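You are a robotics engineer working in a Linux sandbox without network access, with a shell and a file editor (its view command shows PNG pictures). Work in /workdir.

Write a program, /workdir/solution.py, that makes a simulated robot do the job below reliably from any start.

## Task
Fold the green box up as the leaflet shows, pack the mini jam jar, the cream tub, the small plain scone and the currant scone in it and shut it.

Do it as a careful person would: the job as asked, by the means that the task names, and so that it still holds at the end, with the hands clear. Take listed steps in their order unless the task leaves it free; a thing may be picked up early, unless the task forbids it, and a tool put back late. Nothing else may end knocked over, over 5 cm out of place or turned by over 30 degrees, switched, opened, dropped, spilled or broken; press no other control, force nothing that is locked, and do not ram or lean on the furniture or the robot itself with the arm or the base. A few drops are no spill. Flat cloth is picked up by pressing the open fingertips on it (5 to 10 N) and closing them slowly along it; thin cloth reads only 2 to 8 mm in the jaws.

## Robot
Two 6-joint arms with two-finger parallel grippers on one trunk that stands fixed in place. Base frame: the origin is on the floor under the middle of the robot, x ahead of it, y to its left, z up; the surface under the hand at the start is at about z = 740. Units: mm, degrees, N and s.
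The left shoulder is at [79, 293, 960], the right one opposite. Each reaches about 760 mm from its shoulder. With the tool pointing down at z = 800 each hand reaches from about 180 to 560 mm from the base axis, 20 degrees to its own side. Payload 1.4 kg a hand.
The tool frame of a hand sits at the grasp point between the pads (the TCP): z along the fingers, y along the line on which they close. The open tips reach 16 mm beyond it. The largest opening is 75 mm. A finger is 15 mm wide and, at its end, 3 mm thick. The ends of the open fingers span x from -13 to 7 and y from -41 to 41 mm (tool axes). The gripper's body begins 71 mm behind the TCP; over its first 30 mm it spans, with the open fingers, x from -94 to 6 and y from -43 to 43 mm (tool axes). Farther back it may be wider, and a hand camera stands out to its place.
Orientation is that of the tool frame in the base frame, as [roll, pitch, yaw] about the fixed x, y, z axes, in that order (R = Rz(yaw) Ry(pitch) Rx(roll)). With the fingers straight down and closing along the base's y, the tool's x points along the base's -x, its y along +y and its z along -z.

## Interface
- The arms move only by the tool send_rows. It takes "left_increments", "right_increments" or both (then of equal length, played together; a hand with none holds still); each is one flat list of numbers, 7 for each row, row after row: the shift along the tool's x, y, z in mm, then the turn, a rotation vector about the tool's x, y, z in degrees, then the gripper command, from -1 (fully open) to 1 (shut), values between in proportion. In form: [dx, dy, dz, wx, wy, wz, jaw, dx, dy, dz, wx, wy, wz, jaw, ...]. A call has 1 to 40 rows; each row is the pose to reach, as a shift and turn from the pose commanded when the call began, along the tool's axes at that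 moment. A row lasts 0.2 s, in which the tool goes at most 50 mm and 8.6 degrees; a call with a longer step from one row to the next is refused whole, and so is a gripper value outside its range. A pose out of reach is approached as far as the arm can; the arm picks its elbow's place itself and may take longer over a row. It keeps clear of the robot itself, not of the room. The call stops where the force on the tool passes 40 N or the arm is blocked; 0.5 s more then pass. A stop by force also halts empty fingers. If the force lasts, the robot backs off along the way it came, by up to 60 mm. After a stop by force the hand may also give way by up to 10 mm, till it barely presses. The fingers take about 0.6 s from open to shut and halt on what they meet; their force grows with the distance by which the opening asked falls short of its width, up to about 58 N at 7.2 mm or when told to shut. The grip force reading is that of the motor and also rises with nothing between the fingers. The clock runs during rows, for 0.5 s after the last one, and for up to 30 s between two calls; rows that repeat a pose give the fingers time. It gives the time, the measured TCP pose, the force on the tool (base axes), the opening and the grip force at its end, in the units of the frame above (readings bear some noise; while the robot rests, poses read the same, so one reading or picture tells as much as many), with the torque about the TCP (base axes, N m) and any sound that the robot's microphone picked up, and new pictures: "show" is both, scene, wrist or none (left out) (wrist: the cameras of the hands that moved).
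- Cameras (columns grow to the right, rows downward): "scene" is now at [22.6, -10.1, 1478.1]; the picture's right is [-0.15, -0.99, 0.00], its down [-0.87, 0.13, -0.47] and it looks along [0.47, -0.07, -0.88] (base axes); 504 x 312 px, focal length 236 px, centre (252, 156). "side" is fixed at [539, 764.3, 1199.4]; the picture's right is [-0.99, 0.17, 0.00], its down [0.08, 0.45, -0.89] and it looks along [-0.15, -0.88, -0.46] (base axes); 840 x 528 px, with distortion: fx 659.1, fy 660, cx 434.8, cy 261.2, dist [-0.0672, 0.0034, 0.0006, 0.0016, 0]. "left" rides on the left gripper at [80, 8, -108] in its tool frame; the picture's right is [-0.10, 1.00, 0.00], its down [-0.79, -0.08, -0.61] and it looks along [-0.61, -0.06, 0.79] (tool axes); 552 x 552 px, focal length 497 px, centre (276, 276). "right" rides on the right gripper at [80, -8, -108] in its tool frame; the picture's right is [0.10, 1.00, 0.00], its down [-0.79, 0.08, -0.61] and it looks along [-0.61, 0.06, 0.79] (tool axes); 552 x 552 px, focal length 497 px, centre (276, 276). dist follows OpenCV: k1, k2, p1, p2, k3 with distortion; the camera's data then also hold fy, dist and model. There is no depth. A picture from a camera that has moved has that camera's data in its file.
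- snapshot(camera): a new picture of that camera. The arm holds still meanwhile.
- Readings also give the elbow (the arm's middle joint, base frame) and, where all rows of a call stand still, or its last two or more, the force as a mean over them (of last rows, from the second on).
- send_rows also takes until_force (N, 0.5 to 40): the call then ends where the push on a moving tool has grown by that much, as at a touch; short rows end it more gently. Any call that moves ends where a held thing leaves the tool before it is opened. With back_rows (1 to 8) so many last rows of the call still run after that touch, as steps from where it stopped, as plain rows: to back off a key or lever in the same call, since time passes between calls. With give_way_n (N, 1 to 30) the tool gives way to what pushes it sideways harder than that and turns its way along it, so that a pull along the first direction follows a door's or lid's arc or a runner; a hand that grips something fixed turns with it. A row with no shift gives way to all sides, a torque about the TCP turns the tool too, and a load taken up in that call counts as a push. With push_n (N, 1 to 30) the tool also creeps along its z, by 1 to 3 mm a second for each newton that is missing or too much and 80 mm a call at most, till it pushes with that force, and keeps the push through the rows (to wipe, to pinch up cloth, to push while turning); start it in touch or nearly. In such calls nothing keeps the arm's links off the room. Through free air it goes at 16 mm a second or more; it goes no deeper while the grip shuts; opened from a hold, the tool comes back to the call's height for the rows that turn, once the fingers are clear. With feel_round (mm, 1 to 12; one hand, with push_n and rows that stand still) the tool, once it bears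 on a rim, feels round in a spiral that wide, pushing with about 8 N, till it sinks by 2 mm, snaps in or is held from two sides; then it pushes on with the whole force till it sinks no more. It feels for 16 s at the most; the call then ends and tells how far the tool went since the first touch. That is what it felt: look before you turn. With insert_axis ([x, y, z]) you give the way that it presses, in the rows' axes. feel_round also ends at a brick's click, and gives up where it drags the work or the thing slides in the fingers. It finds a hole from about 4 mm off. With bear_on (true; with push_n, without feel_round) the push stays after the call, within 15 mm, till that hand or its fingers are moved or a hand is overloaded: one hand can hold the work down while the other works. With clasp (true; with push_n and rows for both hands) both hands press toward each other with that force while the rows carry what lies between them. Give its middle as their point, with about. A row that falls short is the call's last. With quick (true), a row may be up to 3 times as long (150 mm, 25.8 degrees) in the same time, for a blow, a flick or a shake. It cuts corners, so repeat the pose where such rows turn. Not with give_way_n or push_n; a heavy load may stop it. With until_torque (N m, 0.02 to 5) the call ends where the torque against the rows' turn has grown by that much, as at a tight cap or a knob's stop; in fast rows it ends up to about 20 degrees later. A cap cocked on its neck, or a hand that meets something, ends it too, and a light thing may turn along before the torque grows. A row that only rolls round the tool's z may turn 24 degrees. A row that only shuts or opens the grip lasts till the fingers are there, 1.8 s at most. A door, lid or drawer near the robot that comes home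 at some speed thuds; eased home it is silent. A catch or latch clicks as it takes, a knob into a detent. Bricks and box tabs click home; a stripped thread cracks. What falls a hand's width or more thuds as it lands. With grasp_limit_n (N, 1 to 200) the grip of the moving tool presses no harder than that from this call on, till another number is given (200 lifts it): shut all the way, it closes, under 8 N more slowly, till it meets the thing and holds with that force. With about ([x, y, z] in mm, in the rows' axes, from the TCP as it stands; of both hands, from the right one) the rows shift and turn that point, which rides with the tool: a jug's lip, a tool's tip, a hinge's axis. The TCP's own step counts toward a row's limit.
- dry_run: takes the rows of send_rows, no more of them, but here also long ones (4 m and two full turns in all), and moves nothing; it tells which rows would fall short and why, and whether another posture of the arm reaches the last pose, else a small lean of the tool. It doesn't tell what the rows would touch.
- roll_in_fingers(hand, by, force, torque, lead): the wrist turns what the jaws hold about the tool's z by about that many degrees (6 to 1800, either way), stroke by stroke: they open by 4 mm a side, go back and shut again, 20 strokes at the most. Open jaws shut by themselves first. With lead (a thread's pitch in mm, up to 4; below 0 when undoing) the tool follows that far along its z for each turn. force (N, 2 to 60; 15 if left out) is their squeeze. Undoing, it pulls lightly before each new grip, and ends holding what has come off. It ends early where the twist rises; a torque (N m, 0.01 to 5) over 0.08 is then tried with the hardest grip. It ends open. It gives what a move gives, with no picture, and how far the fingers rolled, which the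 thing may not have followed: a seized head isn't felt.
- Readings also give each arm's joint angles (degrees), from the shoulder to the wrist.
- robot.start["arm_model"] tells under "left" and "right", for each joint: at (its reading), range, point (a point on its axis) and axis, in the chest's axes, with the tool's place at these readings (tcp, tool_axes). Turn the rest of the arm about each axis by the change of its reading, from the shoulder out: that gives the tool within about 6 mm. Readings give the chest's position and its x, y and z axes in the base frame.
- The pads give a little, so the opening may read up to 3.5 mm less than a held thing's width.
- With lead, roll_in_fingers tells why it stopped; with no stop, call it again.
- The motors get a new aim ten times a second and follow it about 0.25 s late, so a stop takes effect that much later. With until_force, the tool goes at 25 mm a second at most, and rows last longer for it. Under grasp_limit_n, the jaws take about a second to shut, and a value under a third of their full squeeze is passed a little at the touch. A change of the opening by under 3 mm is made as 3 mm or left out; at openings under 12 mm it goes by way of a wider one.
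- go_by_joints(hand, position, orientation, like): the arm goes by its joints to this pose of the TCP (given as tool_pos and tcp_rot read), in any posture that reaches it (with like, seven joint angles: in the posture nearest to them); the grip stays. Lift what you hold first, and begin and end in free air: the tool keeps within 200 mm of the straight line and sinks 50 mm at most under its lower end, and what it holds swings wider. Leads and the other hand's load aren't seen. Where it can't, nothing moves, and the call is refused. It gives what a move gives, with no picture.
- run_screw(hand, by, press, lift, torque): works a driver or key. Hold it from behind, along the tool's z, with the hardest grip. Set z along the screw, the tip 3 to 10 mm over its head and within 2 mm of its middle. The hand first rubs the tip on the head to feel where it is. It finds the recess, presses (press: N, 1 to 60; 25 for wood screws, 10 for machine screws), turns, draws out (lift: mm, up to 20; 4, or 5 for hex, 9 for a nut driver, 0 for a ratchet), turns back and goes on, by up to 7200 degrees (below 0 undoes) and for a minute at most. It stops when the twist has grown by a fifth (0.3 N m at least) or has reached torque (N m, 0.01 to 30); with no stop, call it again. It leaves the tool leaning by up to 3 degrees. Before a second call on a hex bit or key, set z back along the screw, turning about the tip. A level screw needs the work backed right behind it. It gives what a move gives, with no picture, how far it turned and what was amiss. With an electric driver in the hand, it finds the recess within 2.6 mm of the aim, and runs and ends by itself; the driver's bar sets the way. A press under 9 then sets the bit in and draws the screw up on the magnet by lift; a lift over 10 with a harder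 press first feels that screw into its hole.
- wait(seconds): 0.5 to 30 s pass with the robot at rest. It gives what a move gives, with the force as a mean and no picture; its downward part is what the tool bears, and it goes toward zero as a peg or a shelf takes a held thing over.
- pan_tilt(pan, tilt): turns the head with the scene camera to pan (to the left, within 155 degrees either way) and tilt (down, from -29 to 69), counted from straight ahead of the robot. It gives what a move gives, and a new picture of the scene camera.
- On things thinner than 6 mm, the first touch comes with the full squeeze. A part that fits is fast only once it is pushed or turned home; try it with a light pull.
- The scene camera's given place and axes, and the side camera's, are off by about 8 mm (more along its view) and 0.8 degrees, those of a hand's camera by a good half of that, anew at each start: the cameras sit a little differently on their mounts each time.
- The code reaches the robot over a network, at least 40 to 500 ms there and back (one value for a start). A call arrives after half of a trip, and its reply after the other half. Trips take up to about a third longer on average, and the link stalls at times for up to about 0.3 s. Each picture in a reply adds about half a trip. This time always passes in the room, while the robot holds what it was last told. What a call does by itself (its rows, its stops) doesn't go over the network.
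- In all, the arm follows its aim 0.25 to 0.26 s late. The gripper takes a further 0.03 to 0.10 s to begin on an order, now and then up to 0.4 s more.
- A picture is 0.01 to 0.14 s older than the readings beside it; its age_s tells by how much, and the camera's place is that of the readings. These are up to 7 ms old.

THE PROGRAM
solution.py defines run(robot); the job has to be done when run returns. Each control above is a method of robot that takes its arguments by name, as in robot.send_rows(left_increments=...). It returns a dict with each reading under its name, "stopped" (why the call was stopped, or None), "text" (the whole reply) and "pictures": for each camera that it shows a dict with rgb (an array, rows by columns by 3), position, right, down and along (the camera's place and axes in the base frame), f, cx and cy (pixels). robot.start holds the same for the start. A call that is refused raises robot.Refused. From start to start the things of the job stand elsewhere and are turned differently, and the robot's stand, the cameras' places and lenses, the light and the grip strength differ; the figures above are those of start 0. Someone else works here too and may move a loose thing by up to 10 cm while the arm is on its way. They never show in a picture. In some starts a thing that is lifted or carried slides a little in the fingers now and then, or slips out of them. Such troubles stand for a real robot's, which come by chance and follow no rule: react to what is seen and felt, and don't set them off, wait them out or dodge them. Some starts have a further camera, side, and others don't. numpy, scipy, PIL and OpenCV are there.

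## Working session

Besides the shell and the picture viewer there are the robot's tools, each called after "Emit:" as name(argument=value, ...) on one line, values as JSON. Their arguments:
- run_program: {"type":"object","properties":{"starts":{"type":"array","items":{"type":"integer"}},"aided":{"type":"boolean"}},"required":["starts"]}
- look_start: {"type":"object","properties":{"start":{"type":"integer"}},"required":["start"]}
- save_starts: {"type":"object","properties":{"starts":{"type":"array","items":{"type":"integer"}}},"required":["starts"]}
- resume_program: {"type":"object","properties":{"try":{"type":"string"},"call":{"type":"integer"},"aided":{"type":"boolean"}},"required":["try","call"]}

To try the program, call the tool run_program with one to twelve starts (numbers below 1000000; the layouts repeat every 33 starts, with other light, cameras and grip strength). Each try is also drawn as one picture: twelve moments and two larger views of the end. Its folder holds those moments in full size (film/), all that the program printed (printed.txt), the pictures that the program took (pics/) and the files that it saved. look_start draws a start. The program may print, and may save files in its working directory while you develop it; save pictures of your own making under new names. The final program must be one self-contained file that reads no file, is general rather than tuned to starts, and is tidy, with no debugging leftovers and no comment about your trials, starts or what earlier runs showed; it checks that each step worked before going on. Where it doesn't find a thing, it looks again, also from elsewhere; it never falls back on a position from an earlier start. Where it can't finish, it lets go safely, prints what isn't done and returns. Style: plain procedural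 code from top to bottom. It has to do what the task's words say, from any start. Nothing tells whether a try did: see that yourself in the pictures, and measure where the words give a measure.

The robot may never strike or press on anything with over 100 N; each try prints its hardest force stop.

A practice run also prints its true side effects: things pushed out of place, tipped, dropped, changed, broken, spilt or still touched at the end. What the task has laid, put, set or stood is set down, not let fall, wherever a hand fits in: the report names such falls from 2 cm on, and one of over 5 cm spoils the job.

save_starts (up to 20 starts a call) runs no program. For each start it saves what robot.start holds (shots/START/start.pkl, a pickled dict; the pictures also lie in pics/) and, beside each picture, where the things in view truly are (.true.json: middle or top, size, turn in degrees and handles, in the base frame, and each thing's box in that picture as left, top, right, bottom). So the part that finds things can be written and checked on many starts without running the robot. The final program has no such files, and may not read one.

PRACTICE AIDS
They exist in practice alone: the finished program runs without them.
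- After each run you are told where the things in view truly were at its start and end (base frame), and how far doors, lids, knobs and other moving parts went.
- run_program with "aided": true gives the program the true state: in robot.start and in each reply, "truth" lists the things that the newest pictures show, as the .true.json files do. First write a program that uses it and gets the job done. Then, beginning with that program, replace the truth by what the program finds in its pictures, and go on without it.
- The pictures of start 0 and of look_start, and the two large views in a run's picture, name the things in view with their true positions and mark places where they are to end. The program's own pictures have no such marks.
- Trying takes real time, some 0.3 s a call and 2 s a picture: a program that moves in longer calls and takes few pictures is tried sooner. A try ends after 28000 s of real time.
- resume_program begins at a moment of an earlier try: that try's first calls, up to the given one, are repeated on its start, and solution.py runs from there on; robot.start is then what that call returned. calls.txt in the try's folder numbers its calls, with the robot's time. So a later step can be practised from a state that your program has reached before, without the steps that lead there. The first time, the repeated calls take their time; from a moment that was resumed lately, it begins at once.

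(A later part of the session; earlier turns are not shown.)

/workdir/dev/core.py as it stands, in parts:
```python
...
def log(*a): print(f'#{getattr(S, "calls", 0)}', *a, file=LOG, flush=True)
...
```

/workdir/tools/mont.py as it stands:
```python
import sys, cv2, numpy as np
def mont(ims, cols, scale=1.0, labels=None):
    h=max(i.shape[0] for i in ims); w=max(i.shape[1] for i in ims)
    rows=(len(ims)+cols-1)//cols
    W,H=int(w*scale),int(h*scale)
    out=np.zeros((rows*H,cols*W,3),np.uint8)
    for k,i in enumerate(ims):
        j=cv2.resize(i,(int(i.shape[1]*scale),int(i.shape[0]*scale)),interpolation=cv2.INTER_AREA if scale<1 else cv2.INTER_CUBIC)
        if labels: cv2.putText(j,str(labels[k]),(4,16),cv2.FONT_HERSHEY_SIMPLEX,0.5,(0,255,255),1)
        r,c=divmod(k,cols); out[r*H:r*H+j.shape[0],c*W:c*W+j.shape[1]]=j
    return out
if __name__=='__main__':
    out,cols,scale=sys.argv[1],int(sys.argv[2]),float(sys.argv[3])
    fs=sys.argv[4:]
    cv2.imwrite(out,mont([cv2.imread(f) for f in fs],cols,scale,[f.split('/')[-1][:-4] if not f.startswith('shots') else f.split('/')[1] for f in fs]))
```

```bash
cd /workdir && grep -n -E "^#(35[0-9]|36[0-9]|37[0-9]) " runs/139_start2233/log.txt | cut -c1-300; echo; grep -n -E "^#(39[5-9]|40[0-9]|41[0-5]) " runs/139_start2234/log.txt | cut -c1-300; echo;  grep -n -E "closed|put " runs/139_start2234/log.txt | cut -c1-300
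```

```text
169:#352 close first scone [array([ 2.4, -3.5])] [array([-351.9,  532.3])]
170:#354 there first scone 0.73 0.73
171:#356 closed first scone 2.6 l tip [-348.7  137.2   10.7] err [ 0.7 -0.3 -1.3] F [-0.6 -1.5  1.6] gap 42.6 
172:#357 carry 40 0 204 1.0
173:#359 aligned [3.  2.2 0.5] []
174:#359 CMP  [ -4.3 391.2  -0.7] d[3.7 5.2 0.3] Fr=88 Ba=90 lOu=89 lTo=90/82 lIn=90/97 lFrEa=90 lBaEa=90 rOu=89? rTo=90? rIn=90? rFrEa=90? rBaEa=90?
175:#359 SHIFTED first scone
176:#363 put first scone 2.2 l tip [ 46.8 -14.4  25.2] err [2.9 6.9 4.8] F [-1.3  1.1  3.2] gap 42.6 
177:#368 aligned [-2.2 22.5 -4.5] []
178:#368 CMP  [ -5.  373.8  -5.6] d[3.  4.8 0.4] Fr=88? Ba=90? lOu=89? lTo=90? lIn=90? lFrEa=90? lBaEa=90? rOu=89? rTo=90? rIn=90? rFrEa=90? rBaEa=90?
179:#368 filled 1.0
180:#368 SAVED packed3
181:#369 spotted {'jar': array([359., 550.])} []
182:#369 grasp jar 2.6 right -7 24
183:#371 close jar [array([-0.5,  4. ])] [array([358.2, 554.2])]
184:#373 there jar 0.96 0.96
185:#375 closed jar 16.4 r tip [342.8 214.8  12.6] err [-1.1 -0.7  0.6] F [ 1.1 -0.4  1.5] gap 42.3 
186:#376 carry 40 0 268 1.0
187:#378 aligned [3.8 3.  1. ] []
188:#378 CMP  [ -4.7 373.8  -5.5] d[3.3 4.8 0.5] Fr=88 Ba=90 lOu=89? lTo=90? lIn=90? lFrEa=90? lBaEa=90? rOu=89 rTo=90/82 rIn=90/97 rFrEa=90 rBaEa=90

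195:#396 there tub 0.9 0.9
196:#398 closed tub 14.2 r tip [361.6 124.5  10.2] err [-2.2 -2.8 -1.8] F [-0.1 -0.2  1.5] gap 50.8 
197:#399 carry 40 0 206 1.0
198:#401 aligned [-1.5  3.   0.2] []
199:#401 CMP  [ -6.2 393.    0.2] d[-6.2  3.   0.2] Fr=88 Ba=90 lOu=90? lTo=90? lIn=90? lFrEa=90? lBaEa=90? rOu=89 rTo=90/83 rIn=90/96 rFrEa=90 rBaEa=90
200:#401 SHIFTED tub
201:#405 put tub 9.9 r tip [ 45.7 -20.2  21.2] err [1.7 1.2 0.6] F [-0.6 -0.1  0.4] gap 50.8 
202:#410 aligned [ 5.2 11.2 -5.5] []
203:#410 CMP  [ -2.2 366.5  -6.3] d[-6.2  3.5  0.7] Fr=88? Ba=90? lOu=90? lTo=90/82 lIn=90? lFrEa=90? lBaEa=90? rOu=89? rTo=90/83 rIn=90? rFrEa=90? rBaEa=90?
204:#410 filled 1.0
205:#410 SAVED packed3
206:#411 spotted {'jar': array([223., 625.])} []
207:#411 grasp jar 3.0 right 8 24
208:#414 close jar [array([ 2.6, -0.1])] [array([225.3, 624.8])]

17:#39 closed tub 7.7 r tip [ 310.3 -198.7   10.1] err [ 1.3 -3.  -1.9] F [-0.3 -0.9  1.8] gap 51.6 
20:#43 put tub 8.1 r tip [ 530.8 -235.7   13.7] err [ 1.2 -2.6 -0.3] F [0.  0.2 1. ] gap 51.6 
25:#54 closed jar 19.2 r tip [ 371.9 -147.8    9.9] err [-0.5 -0.5 -2.1] F [ 0.6 -0.4  2.1] gap 42.2 
28:#58 put jar 19.2 r tip [474.1 -74.8  11.3] err [ 1.7 -4.6 -2.7] F [-0.5 -0.1  0. ] gap 42.2 
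33:#70 closed second scone 2.6 l tip [  0.9 213.9  15.1] err [-0.2  1.   3.1] F [-0.4 -1.4  2.5] gap 41.8 
36:#74 put second scone 2.5 l tip [213.  -40.6  14.9] err [ 0.1 -0.3  0.9] F [-1.2 -0.6  1.7] gap 41.8 
41:#86 closed second scone 3.1 r tip [203.5 -44.8   8.4] err [ 0.5 -1.9 -3.6] F [ 0.5 -2.   1.1] gap 41.8 
44:#90 put second scone 3.6 r tip [ 531.6 -347.2   13. ] err [-0.4 -1.5 -1. ] F [-0.4 -0.5  1.2] gap 41.8 
49:#100 closed first scone 2.3 l tip [-84.7 279.   11.2] err [ 0.2 -0.4 -0.8] F [ 0.  -0.5  1.9] gap 42.4 
52:#104 put first scone 12.7 l tip [-92.6 358.2   9. ] err [ 1.9 -2.9 -5. ] F [  2.7 -11.8   2. ] gap 41.8 
170:#359 closed first scone 2.2 l tip [-474.4  303.1    9.9] err [-0.1 -1.  -2.1] F [ 1.6 -4.   1.3] gap 43.0 
174:#366 put first scone 1.4 l tip [-44.   26.8  17.8] err [-2.  -2.3 -2.6] F [-0.8 -0.9  1.4] gap 43.0 
183:#378 closed second scone 2.1 r tip [419.5  30.6   9.7] err [-2.6 -1.6 -2.3] F [-0.9 -0.9  0.9] gap 43.2 
187:#385 put second scone 2.2 r tip [20.  27.4 15.8] err [ 2.  -1.7 -1.2] F [ 1.6 -2.   2.2] gap 43.2 
196:#398 closed tub 14.2 r tip [361.6 124.5  10.2] err [-2.2 -2.8 -1.8] F [-0.1 -0.2  1.5] gap 50.8 
201:#405 put tub 9.9 r tip [ 45.7 -20.2  21.2] err [1.7 1.2 0.6] F [-0.6 -0.1  0.4] gap 50.8 
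210:#419 closed jar 20.0 r tip [197.2 280.8   9.4] err [-0.5 -1.5 -2.6] F [ 0.3 -1.4  0.8] gap 42.2 
214:#426 put jar 20.0 r tip [-15.4 -24.   15.2] err [ 0.3 -2.7 -1.8] F [-1.5  1.5 -0.3] gap 42.2 
```

```bash
cd /workdir && ls runs/139_start2241 runs/139_start2241/pics | head -80 | tr '\n' ' '; grep -n -E "^#?(34[5-9]|37[0-4])\b" runs/139_start2241/moves.txt | cut -c1-400; head -3 runs/139_start2241/moves.txt | cut -c1-300; cat src/c_move.py | sed -n 120,267p
```

```text
runs/139_start2241: cal.pkl calls.txt entered.pkl film film.png fold_first_ear.pkl fold_front_wall.pkl fold_left.pkl fold_right.pkl folded.pkl laid_out.pkl lock_sides.pkl log.txt moves.txt one.pkl packed.pkl packed1.pkl packed2.pkl packed3.pkl packed4.pkl pics printed.txt shut.pkl solution.py stand_back_wall.pkl start_back_wall.pkl study tuck.pkl wings.pkl  runs/139_start2241/pics: 000_left.json 000_left.png 000_right.json 000_right.png 000_scene.json 000_scene.png 000_side.json 000_side.png 003_scene.json 003_scene.png 004_scene.json 004_scene.png 006_left.json 006_left.png 009_left.json 009_left.png 011_left.json 011_left.png 014_left.json 014_left.png 017_left.json 017_left.png 019_scene.json 019_scene.png 023_right.json 023_right.png 025_right.json 025_right.png 028_right.json 028_right.png 031_right.json 031_right.png 034_right.json 034_right.png 036_scene.json 036_scene.png 037_scene.json 037_scene.png 038_scene.json 038_scene.png 039_scene.json 039_scene.png 043_right.json 043_right.png 045_right.json 045_right.png 058_scene.json 058_scene.png -1 -46.212 374.637 150.0 0.0 0.0 0.0 75.0 0.0 0.0 0.0 0.0 0.0 35.124 39.804 67.705 72.49 90.003 35.117 35.566 40.546 66.918 73.028 89.497 35.601 35.473 39.504 67.845 72.57 90.061 35.567 1.0 1.0 -1.0 1.0 -1.0 1.0 -4.4 3.1 0.1
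-1 -171.284 394.52 110.0 -70.0 0.0 0.0 75.0 0.0 0.0 0.0 0.0 0.0 27.298 27.336 95.201 54.573 91.29 -44.27 26.857 28.072 95.618 54.134 91.655 -44.752 27.107 27.361 95.404 54.001 91.734 -44.415 -1.0 1.0 1.0 -1.0 0.728 -1.0 -1.3 -0.7 2.1
-1 -197.629 360.836 100.0 0.0 -20.0 -10.0 75.0 0.0 0.0 0.0 0.0 0.0 7.494 12.391 122.101 29.416 72.06 8.271 7.055 13.128 122.508 28.98 71.55 8.754 7.435 12.473 122.173 29.042 72.076 8.613 -1.0 1.0 1.0 -1.0 -1.0 0.996 -0.3 -0.9 2.0


def plan_rows(hand, poses, step, spin):
    """Rows along straight lines through the poses, led so as to make up for the joints' friction.
    Fast ones slow down at the end, or the soft arm would swing."""
    arm = S.arm[hand]
    joints, way, rows = arm.joints, arm.way, []
    for number, (start, end) in enumerate(zip([arm.goal, *poses], poses)):
        (a, a_axes), (b, b_axes) = tool_pose(start), tool_pose(end)
        swing = np.linalg.norm(turn_vector(b_axes @ a_axes.T))
        length = np.linalg.norm(b - a) + 2.5 * np.linalg.norm(end[8:11] - start[8:11])
        count = int(max(length / step, max(swing, abs(end[3] - start[3])) / spin)) + 1
        slowing = number == len(poses) - 1 and length > 30 and step > 19
        for share in 1 - np.linspace(1, 0, count * (1 + slowing) + 1)[1:] ** (1 + slowing):
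            p = start + (end - start) * share
            solved = nearest_joints(hand, p, joints)
            points, axes = chain(hand, solved, arm_errors(hand))[2:4]
            levers = p[:3] - p[11] * tool_pose(p)[1][:, 2] - points
            solved = solved + np.degrees(np.cross(axes, levers) @ p[8:11] / STIFFNESS)
            solved = np.clip(solved, arm.limits[:, 0] + 1.5, arm.limits[:, 1] - 1.5)
            way, joints = np.clip(way + (solved - joints) / 0.1, -1, 1), solved
            command = chain(hand, joints + SERVO_BIAS + (FRICTION_LAG + BACKLASH) * way)[:2]
            last = rows[-1][0] if rows else arm.command
            shift, swing = command[0] - last[0], turn_vector(command[1] @ last[1].T)
            parts = int(max(np.linalg.norm(shift) / 49, np.linalg.norm(swing) / 8.5)) + 1
            rows += [((last[0] + shift * i / parts, turn(swing * i / parts) @ last[1]), p, joints, way, number)
                     for i in range(1, parts + 1)]
        note_room(hand, end)  #DEV
    return rows


def move_both(paths, step=30, spin=6, again=True, **options):
    """Play a path for each named hand. If a bump stops the robot, go on once more, slowly.
    Returns whether the paths were played to their ends; if not, S.to_go has the rest of them."""
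    plans = {hand: plan_rows(hand, poses, step, spin) for hand, poses in paths.items()}
    total, to_go = max(map(len, plans.values())), {}
    for first in range(0, total, 40):
        arguments = {}
        for hand, rows in plans.items():
            arm, numbers = S.arm[hand], []
            place, axes = arm.command
            for k in range(first, min(first + 40, total)):
                arm.command, arm.goal, arm.joints, arm.way, _ = rows[min(k, len(rows) - 1)]
                numbers += [*(arm.command[0] - place) @ axes, *turn_vector(axes.T @ arm.command[1]),
                            np.clip(1 - arm.goal[6] / 37.5, -1, 1)]
            arguments[hand + "_increments"] = [float(n) for n in numbers]
        reply = call("send_rows", **arguments, **options)
        early = re.search(r"(stopped in|as far as the arm can:) row (\d+)", reply["text"])
        if early or reply["stopped"]:
            log("STOP", where(), reply["stopped"], [l for l in reply["text"].split("\n") if "short" in l])  #DEV
            for hand, rows in plans.items():
                arm, row = S.arm[hand], rows[min(first + int(early[2]) if early else total, len(rows)) - 1]
                arm.command, arm.goal, arm.joints, arm.way, number = row
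                arm.unsure, to_go[hand] = True, paths[hand][number:]
            if reply["stopped"]:
                recover(plans)
            S.to_go = to_go
            return bool(reply["stopped"]) and again and move_both(to_go, step / 2, spin, False, **options)
    note_move(plans)  #DEV
    return True


def recover(moving):
    """A stop makes both arms forget what they were told. A hand that held still takes up its push again."""
    goals = {hand: here(hand) for hand in HANDS}
    for hand in HANDS:
        take_stock(hand)
        S.arm[hand].unsure = True
    for hand, p in goals.items():
        if hand not in moving and p[8:11].any():
            move(hand, p, step=8, again=False)


def move(hand, *poses, **options):
    return move_both({hand: poses}, **options)


def give(hand):
    """The matrix of how many mm the point of the hand yields for each newton."""
    points, axes = chain(hand, S.arm[hand].joints)[2:4]
    levers = np.cross(axes, here(hand)[:3] - points)
    return levers.T @ (levers / STIFFNESS[:, None])


def steer(hand, poses, most=4):
    """Go through poses against a load, adding to their push what it takes to get there.
    Returns False where something holds the hand back."""
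    extra = np.zeros(3)
    for p in poses:
        for _ in range(3):
            move(hand, changed(p, push=p[8:11] + extra), step=8)
            lag = p[:3] - tip(hand)
            state(hand, (p[8:11].round(1), extra.round(1))); peek("", hand)  #DEV
            extra = np.clip(extra + 0.6 * np.linalg.solve(give(hand) + np.eye(3), lag), -most, most)
            if np.linalg.norm(lag) < 4.5:
                break
        if np.linalg.norm(lag) > 21:
            return False
    return True


def sweep(hand, pose_at, angle, end, force, most, rise=0.05, stride=13):
    """Push a panel round from one angle to another. The arm is soft, so it is told both the place
    and the push, which grows by the rise for each degree and by what the hand still lags.
    Returns the angle reached and the last push."""
    for _ in range(int((end - angle) / stride) + 6):
        goal = min(angle + stride, end)
        p, way = pose_at(goal), (pose_at(goal + 0.5) - pose_at(goal - 0.5))[:3]
        pace = np.linalg.norm(way)
        way, force = way / pace, min(force + rise * (goal - angle), most)
        if not move(hand, changed(p, push=p[8:11] + way * force), step=14):
            break
        lag = (p[:3] - tip(hand)) @ way
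        log("sweep", round(goal), "lag", round(lag, 1), "force", round(force, 1), to_box(tip(hand)))  #DEV
        angle = goal - lag / pace
        if angle > end - 3 or (goal, force) == (end, most):
            break
        force = np.clip(force + 0.7 * lag / (way @ give(hand) @ way), 0, most)
    return angle, force


def take_stock(hand):
    """Take the pose that the arm reads for the one it was last told."""
    arm = S.arm[hand]
    place, axes = true_pose(hand)
    arm.goal = pose_of(place + axes @ tip_offset(arm.goal), axes, *arm.goal[6:8])
    arm.command, arm.joints = read_pose(hand), read_joints(hand)


def here(hand):
    return S.arm[hand].goal.copy()


def set_up(robot):
    S.robot, S.reply = robot, robot.start
    S.calls = 0  #DEV
    S.x = np.zeros(SIZE)
    S.cov = np.diag(np.r_[ARM_SPREAD, ARM_SPREAD, [8] * 3, [0.8] * 3, np.zeros(SIZE - 70)] ** 2)
    S.arm = {hand: make_arm(hand) for hand in HANDS}
    S.things, S.empty, S.packed, S.held, S.heard, S.table_end = {}, [], [], None, "", np.inf
    for hand, arm in S.arm.items():
        arm.goal = pose(0, 0, 0, gap=75)
        take_stock(hand)
        place, axes = read_pose(hand)
        eye, view = given_camera(S.reply["pictures"][hand])
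        arm.mount = ((eye - place) @ axes, axes.T @ view)
```

```bash
cd /workdir && ls runs/139_start2241/pics | grep -E "^3[4-8].*png" | tr '\n' ' '; cat runs/139_start2241/printed.txt | tail -5; grep -n -E "site|second scone" runs/139_start2241/log.txt | cut -c1-250; rm -f view/a.png; python3 tools/mont.py view/a.png 3 1.0 runs/139_start2241/pics/342_left.png runs/139_start2241/pics/345_left.png runs/139_start2241/pics/364_scene.png runs/139_start2241/pics/367_left.png runs/139_start2241/pics/370_left.png runs/139_start2241/pics/376_scene.png
```

```text
341_scene.png 350_scene.png 351_scene.png 354_right.png 356_right.png 361_scene.png 370_scene.png 371_scene.png 374_left.png 377_left.png 384_scene.png 8:#29 spotted {'jar': array([277., 502.]), 'tub': array([218., 622.]), 'first scone': array([-175.,  693.]), 'second scone': array([-352.,  562.])} []
9:#30 spotted {'jar': array([277., 502.]), 'tub': array([218., 622.]), 'first scone': array([-175.,  692.]), 'second scone': array([-352.,  562.])} []
10:#30 site {'sides': array([  0., 388.,   0.]), 'left ears': array([  0., 388.,   0.]), 'first ear': array([ -5., 400.,   0.]), 'front wall': array([ -5., 400.,   0.])}
13:#32 spotted {'jar': array([277., 501.]), 'tub': array([218., 622.]), 'first scone': array([-175.,  693.]), 'second scone': array([-352.,  562.])} []
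21:#47 spotted {'jar': array([356., 516.]), 'tub': array([218., 622.]), 'first scone': array([-175.,  693.]), 'second scone': array([-352.,  562.])} []
29:#63 spotted {'jar': array([356., 516.]), 'tub': array([218., 622.]), 'first scone': array([-233.,  637.]), 'second scone': array([-353.,  562.])} []
33:#70 spotted {'jar': array([355., 516.]), 'tub': array([218., 622.]), 'first scone': array([-233.,  637.]), 'second scone': array([-352.,  562.])} []
37:#77 spotted {'jar': array([355., 516.]), 'tub': array([218., 622.]), 'first scone': array([-232.,  637.]), 'second scone': array([-352.,  562.])} []
46:#111 spotted {'jar': array([354., 515.]), 'tub': array([217., 621.]), 'first scone': array([-233.,  637.]), 'second scone': array([-353.,  563.])} []
134:#299 spotted {'jar': array([353., 514.]), 'tub': array([216., 620.]), 'first scone': array([-234.,  638.]), 'second scone': array([-354.,  564.])} []
147:#319 spotted {'jar': array([353., 514.]), 'first scone': array([-234.,  638.]), 'second scone': array([-354.,  564.])} []
160:#339 spotted {'first scone': array([-234.,  639.]), 'second scone': array([-355.,  564.])} []
177:#364 spotted {'second scone': array([-354.,  564.])} []
178:#364 grasp second scone 7.5 left 96 28
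179:#367 close second scone [array([ 1.8, -1.1])] [array([-352.6,  563. ])]
180:#370 there second scone 0.75 0.75
183:#373 closed second scone 1.5 l tip [-344.3  176.4   10.5] err [ 0.6 -0.3 -1.5] F [ 0.1  9.  -1.3] gap 41.4 
187:#380 put second scone 1.9 l tip [-16.6 -22.4  15.9] err [-0.5 -2.  -1.1] F [0.5 0.5 1.7] gap 41.4 [ WARN:0@0.021] global loadsave.cpp:275 findDecoder imread_('runs/139_start2241/pics/342_left.png'): can't open/read file: check file path/integrity
[ WARN:0@0.021] global loadsave.cpp:275 findDecoder imread_('runs/139_start2241/pics/345_left.png'): can't open/read file: check file path/integrity
[ WARN:0@0.021] global loadsave.cpp:275 findDecoder imread_('runs/139_start2241/pics/364_scene.png'): can't open/read file: check file path/integrity
[ WARN:0@0.021] global loadsave.cpp:275 findDecoder imread_('runs/139_start2241/pics/367_left.png'): can't open/read file: check file path/integrity
[ WARN:0@0.021] global loadsave.cpp:275 findDecoder imread_('runs/139_start2241/pics/370_left.png'): can't open/read file: check file path/integrity
[ WARN:0@0.021] global loadsave.cpp:275 findDecoder imread_('runs/139_start2241/pics/376_scene.png'): can't open/read file: check file path/integrity
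Traceback (most recent call last):
  File "/workdir/tools/mont.py", line 15, in <module>
    cv2.imwrite(out,mont([cv2.imread(f) for f in fs],cols,scale,[f.split('/')[-1][:-4] if not f.startswith('shots') else f.split('/')[1] for f in fs]))
                    ~~~~^^^^^^^^^^^^^^^^^^^^^^^^^^^^^^^^^^^^^^^^^^^^^^^^^^^^^^^^^^^^^^^^^^^^^^^^^^^^^^^^^^^^^^^^^^^^^^^^^^^^^^^^^^^^^^^^^^^^^^^^^^^^^^
  File "/workdir/tools/mont.py", line 3, in mont
    h=max(i.shape[0] for i in ims); w=max(i.shape[1] for i in ims)
  File "/workdir/tools/mont.py", line 3, in <genexpr>
    h=max(i.shape[0] for i in ims); w=max(i.shape[1] for i in ims)
          ^^^^^^^
AttributeError: 'NoneType' object has no attribute 'shape'
```

View /workdir/view/a.png

```text
The path /workdir/view/a.png does not exist. Please provide a valid path.
```

```bash
cd /workdir && ls runs/139_start2241/pics | grep -E "^[3-4].*png" | tr '\n' ' '; grep -c . runs/139_start2241/calls.txt; grep -n snapshot runs/139_start2241/calls.txt | tail -30 | tr '\n' ';'; ls runs/139_start2241/study | tail -20 | tr '\n' ' '
```

```text
304_scene.png 305_right.png 327_scene.png 328_right.png 330_scene.png 331_scene.png 334_right.png 336_right.png 341_scene.png 350_scene.png 351_scene.png 354_right.png 356_right.png 361_scene.png 370_scene.png 371_scene.png 374_left.png 377_left.png 384_scene.png 395_scene.png 396_scene.png 399_left.png 402_left.png 408_scene.png 419_scene.png 429_scene.png 430_left.png 442_scene.png 443_right.png 448_scene.png 449_left.png 461_scene.png 462_right.png 499_scene.png 468
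299:299 623.5 s snapshot;302:302 630.4 s snapshot;304:304 633.1 s snapshot;309:309 643.1 s snapshot;318:318 665.1 s snapshot;319:319 665.6 s snapshot;322:322 671.8 s snapshot;324:324 675.1 s snapshot;329:329 685.9 s snapshot;338:338 707.3 s snapshot;339:339 707.6 s snapshot;342:342 714.4 s snapshot;345:345 718.5 s snapshot;352:352 731.8 s snapshot;363:363 755.3 s snapshot;364:364 755.6 s snapshot;367:367 762.9 s snapshot;370:370 767.6 s snapshot;376:376 783.1 s snapshot;387:387 805.5 s snapshot;397:397 832.0 s snapshot;398:398 832.2 s snapshot;410:410 858.5 s snapshot;411:411 858.7 s snapshot;416:416 871.1 s snapshot;417:417 871.3 s snapshot;429:429 898.0 s snapshot;430:430 898.2 s snapshot;466:466 949.2 s snapshot;467:467 949.4 s snapshot;232.pkl 238.pkl 247.pkl 256.pkl 274.pkl 296.pkl 298.pkl 309.pkl 318.pkl 329.pkl 338.pkl 352.pkl 363.pkl 376.pkl 387.pkl 398.pkl 411.pkl 417.pkl 430.pkl 467.pkl 
```

```bash
cd /workdir && rm -f view/a.png; P=runs/139_start2241/pics; python3 tools/mont.py view/a.png 3 1.0 $P/374_left.png $P/377_left.png $P/396_scene.png $P/399_left.png $P/402_left.png $P/408_scene.png; grep -n -E "closed|put " runs/139_start2241/log.txt | cut -c1-250
```

```text
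17:#39 closed jar 16.7 r tip [237.8 274.8  10.8] err [-1.5 -2.2 -1.2] F [ 1.  -1.4  1.3] gap 42.3 
20:#43 put jar 16.0 r tip [296.8 330.3  11.4] err [ 0.2 -4.3 -2.6] F [-1.  -4.4  0.5] gap 42.3 
25:#55 closed first scone 2.8 l tip [-250.3  197.2   10.2] err [-0.2  0.  -1.8] F [ 0.  -3.3  1.2] gap 42.1 
28:#59 put first scone 2.8 l tip [-265.9  116.    13.1] err [-1.2 -3.  -0.9] F [-0.7 -0.8  1.6] gap 42.1 
138:#306 closed tub 13.6 r tip [225.1 231.6  11.9] err [ 0.4 -1.3 -0.1] F [0.2 0.1 2.3] gap 51.1 
142:#313 put tub 13.6 r tip [-40.1  24.8  18.1] err [ 2.  -4.3 -2.5] F [-1.   0.7  0.4] gap 51.1 
151:#326 closed jar 16.2 r tip [362.  123.7  10.2] err [-0.8 -2.4 -1.8] F [1.6 1.6 0.4] gap 42.4 
155:#333 put jar 16.8 r tip [20.8 26.6 13.8] err [ 2.9 -2.5 -3.2] F [ 0.4 -1.  -0.1] gap 42.4 
166:#348 closed first scone 3.5 l tip [-222.9  251.1   14.1] err [ 0.  -0.3  2.1] F [-0.4 -4.8 -1.4] gap 41.5 
172:#356 put first scone 3.3 l tip [ 42.3 -23.4  21. ] err [-1.7 -2.1  0.6] F [-0.7  0.   1.7] gap 41.5 
183:#373 closed second scone 1.5 l tip [-344.3  176.4   10.5] err [ 0.6 -0.3 -1.5] F [ 0.1  9.  -1.3] gap 41.4 
187:#380 put second scone 1.9 l tip [-16.6 -22.4  15.9] err [-0.5 -2.  -1.1] F [0.5 0.5 1.7] gap 41.4 
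```

View /workdir/view/a.png

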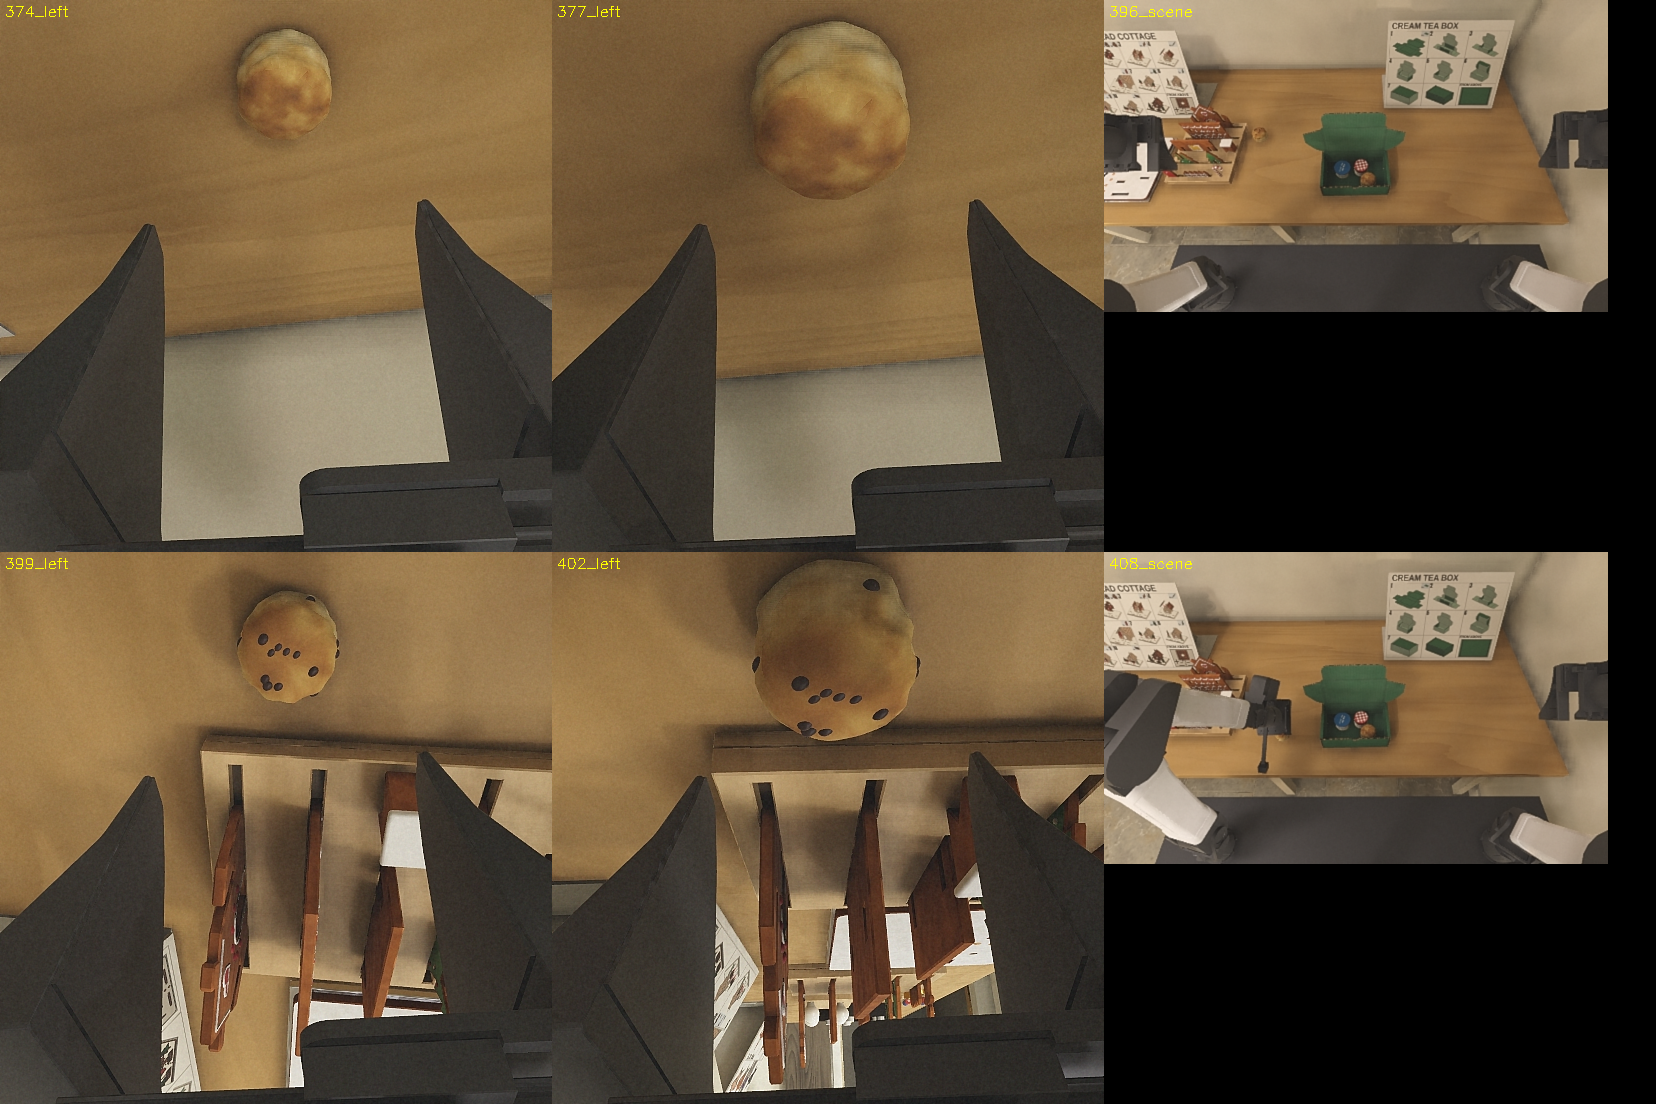

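```bash
cd /workdir; python3 - <<'E'
import glob,re,collections
rows=[]
for d in sorted(glob.glob('runs/1[1-3]*_start*')):
    try: L=open(d+'/log.txt').read().split('\n'); C={int(l.split()[0]):float(l.split()[1]) for l in open(d+'/calls.txt') if l[0].isdigit()}
    except Exception as e: continue
    stops={int(re.match(r'#(\d+)',l)[1]) for l in L if 'STOP grip/set_jaws' in l}
    for l in L:
        m=re.match(r'#(\d+) closed (\w+) scone ([\d.]+) .*F \[(.*?)\] gap ([\d.]+)',l)
        if m:
            n=int(m[1]); st=(n-1) in stops
            k=n-1 if st else n
            if k in C and k-1 in C: rows.append((d[5:],n,st,round(C[k]-C[k-1],1),float(m[3]),float(m[5]),m[4]))
print(len(rows), sum(r[2] for r in rows))
import numpy as np
print(np.percentile([r[3] for r in rows if not r[2]],[0,10,50,90,100]))
for r in rows:
    if r[2]: print(r)
E
```

```text
318 32
[0.5 3.1 3.7 4.  4.5]
('117_start683', 91, True, 3.9, 2.7, 41.0, '-0.1  0.2  2. ')
('117_start689', 41, True, 4.2, 4.0, 41.0, ' 0.5  2.5 -2. ')
('119_start722', 55, True, 4.3, 1.1, 40.9, ' 0.  -1.  -1.3')
('119_start755', 402, True, 5.0, 6.0, 39.5, ' 1.2 -2.  -0.6')
('120_start2200', 331, True, 3.9, 3.1, 40.6, '-0.8 10.  -1.4')
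('120_start2201', 92, True, 3.3, 2.9, 40.9, ' 0.2 -2.5  1.7')
('120_start2202', 71, True, 3.7, 5.4, 40.3, ' 1.  -1.5  1.5')
('120_start683', 92, True, 3.7, 2.9, 41.0, ' 0.1 -0.9  1.7')
('120_start683', 346, True, 4.4, 3.4, 40.8, '-2.3 10.  -2.4')
('120_start722', 55, True, 3.2, 4.1, 41.2, '-0.9  0.5 -1.6')
('120_start788', 423, True, 4.1, 4.1, 41.4, ' 0.4  1.5 -1.4')
('124_start2208', 371, True, 4.2, 4.5, 40.3, ' 1.4  6.1 -1.2')
('124_start2211', 101, True, 3.4, 3.2, 41.5, '0.6 0.8 1.9')
('124_start2211', 423, True, 3.5, 2.9, 41.5, '-0.8 -5.5 -0.4')
('124_start2212', 84, True, 3.5, 3.1, 41.3, ' 1.5 -3.7  0.4')
('124_start2214', 358, True, 3.6, 3.0, 41.3, ' 0.  -2.2 -2.3')
('128_start2212', 418, True, 2.6, 2.5, 41.6, ' 0.5 -8.   1.6')
('134_start2217', 391, True, 3.9, 2.1, 41.6, ' 0.1 -0.3 -1.7')
('134_start2220', 371, True, 3.5, 3.9, 41.2, '-0.7 -6.6 -0.4')
('134_start2223', 385, True, 3.7, 4.3, 41.0, '0.7 0.8 0.8')
('134_start2224', 342, True, 3.3, 3.4, 40.7, ' 0.1 -5.9 -0.3')
('134_start2225', 356, True, 3.6, 3.2, 41.6, ' 0.1 -5.3 -0.1')
('138_start2232', 106, True, 3.8, 3.8, 41.0, ' 0.6  0.2 -0.9')
('138_start2232', 546, True, 3.9, 5.2, 40.2, ' 0.1  1.7 -0.3')
('138_start2240', 514, True, 4.0, 4.5, 41.1, ' 0.4 -1.2 -2. ')
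('138_start3018', 356, True, 3.8, 3.0, 41.6, '0.5 2.6 0.7')
('138_start3018', 400, True, 4.0, 3.5, 40.8, ' 0.8 -4.8  0.2')
('138_start673', 359, True, 4.2, 2.9, 41.4, ' 0.5  1.5 -1.6')
('139_start2236', 82, True, 3.4, 3.6, 41.1, '-0.7 -2.1 -1.6')
('139_start2238', 326, True, 4.5, 5.1, 40.0, '  0.9 -10.1   1.9')
('139_start2241', 348, True, 3.7, 3.5, 41.5, '-0.4 -4.8 -1.4')
('139_start2241', 373, True, 5.2, 1.5, 41.4, ' 0.1  9.  -1.3')
```

```bash
cd /workdir && ls -t exp | head -8; grep -l "restore\|load(" exp/*.py | tail -3; cat tools/build.py; ls dev; grep -n "def " dev/hooks.py 2>/dev/null
```

```text
e27.py
e26.py
e25.py
e24.py
e23.py
e22.py
e21.py
e20.py
exp/e7.py
exp/e8.py
exp/e9.py
"""build.py dev [exp.py] -> dev/core.py + solution.py (with hooks) ; build.py final -> clean solution.py"""
import glob,sys
src=''.join(open(f).read() for f in sorted(glob.glob('/workdir/src/*.py')))
if sys.argv[1]=='final':
    open('/workdir/solution.py','w').write(''.join(l for l in src.splitlines(True) if '#DEV' not in l).rstrip()+'\n')
else:
    src+='\n'+open('/workdir/dev/devtools.py').read(); open('/workdir/dev/core.py','w').write(src)
    open('/workdir/solution.py','w').write(src+'\n'+(open(sys.argv[2]).read() if len(sys.argv)>2 else ''))
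__pycache__
bench.py
body.py
core.py
data.py
devtools.py
fake.py
gain_base.pkl
half.txt
kin.py
layouts.pkl
leaf.pkl
lib0.py
lib1.py
lights.py
looks.pkl
maps.pkl
maps.py
mk_layouts.py
mk_leaf.py
mk_looks.py
mk_maps.py
overlay.py
r_study.py
showmap.py
sim.py
study_base.pkl
study_wb.pkl
study_wb2.pkl
t_bright.py
t_close.py
t_cover.py
t_false.py
t_find.py
t_gain.py
t_green.py
t_hue.py
t_mc.py
t_seat.py
t_second.py
t_second2.py
t_side.py
t_sites.py
t_sites2.py
t_study.py
t_tight.py
t_tips.py
t_view.py
vis0.py
world.py
```

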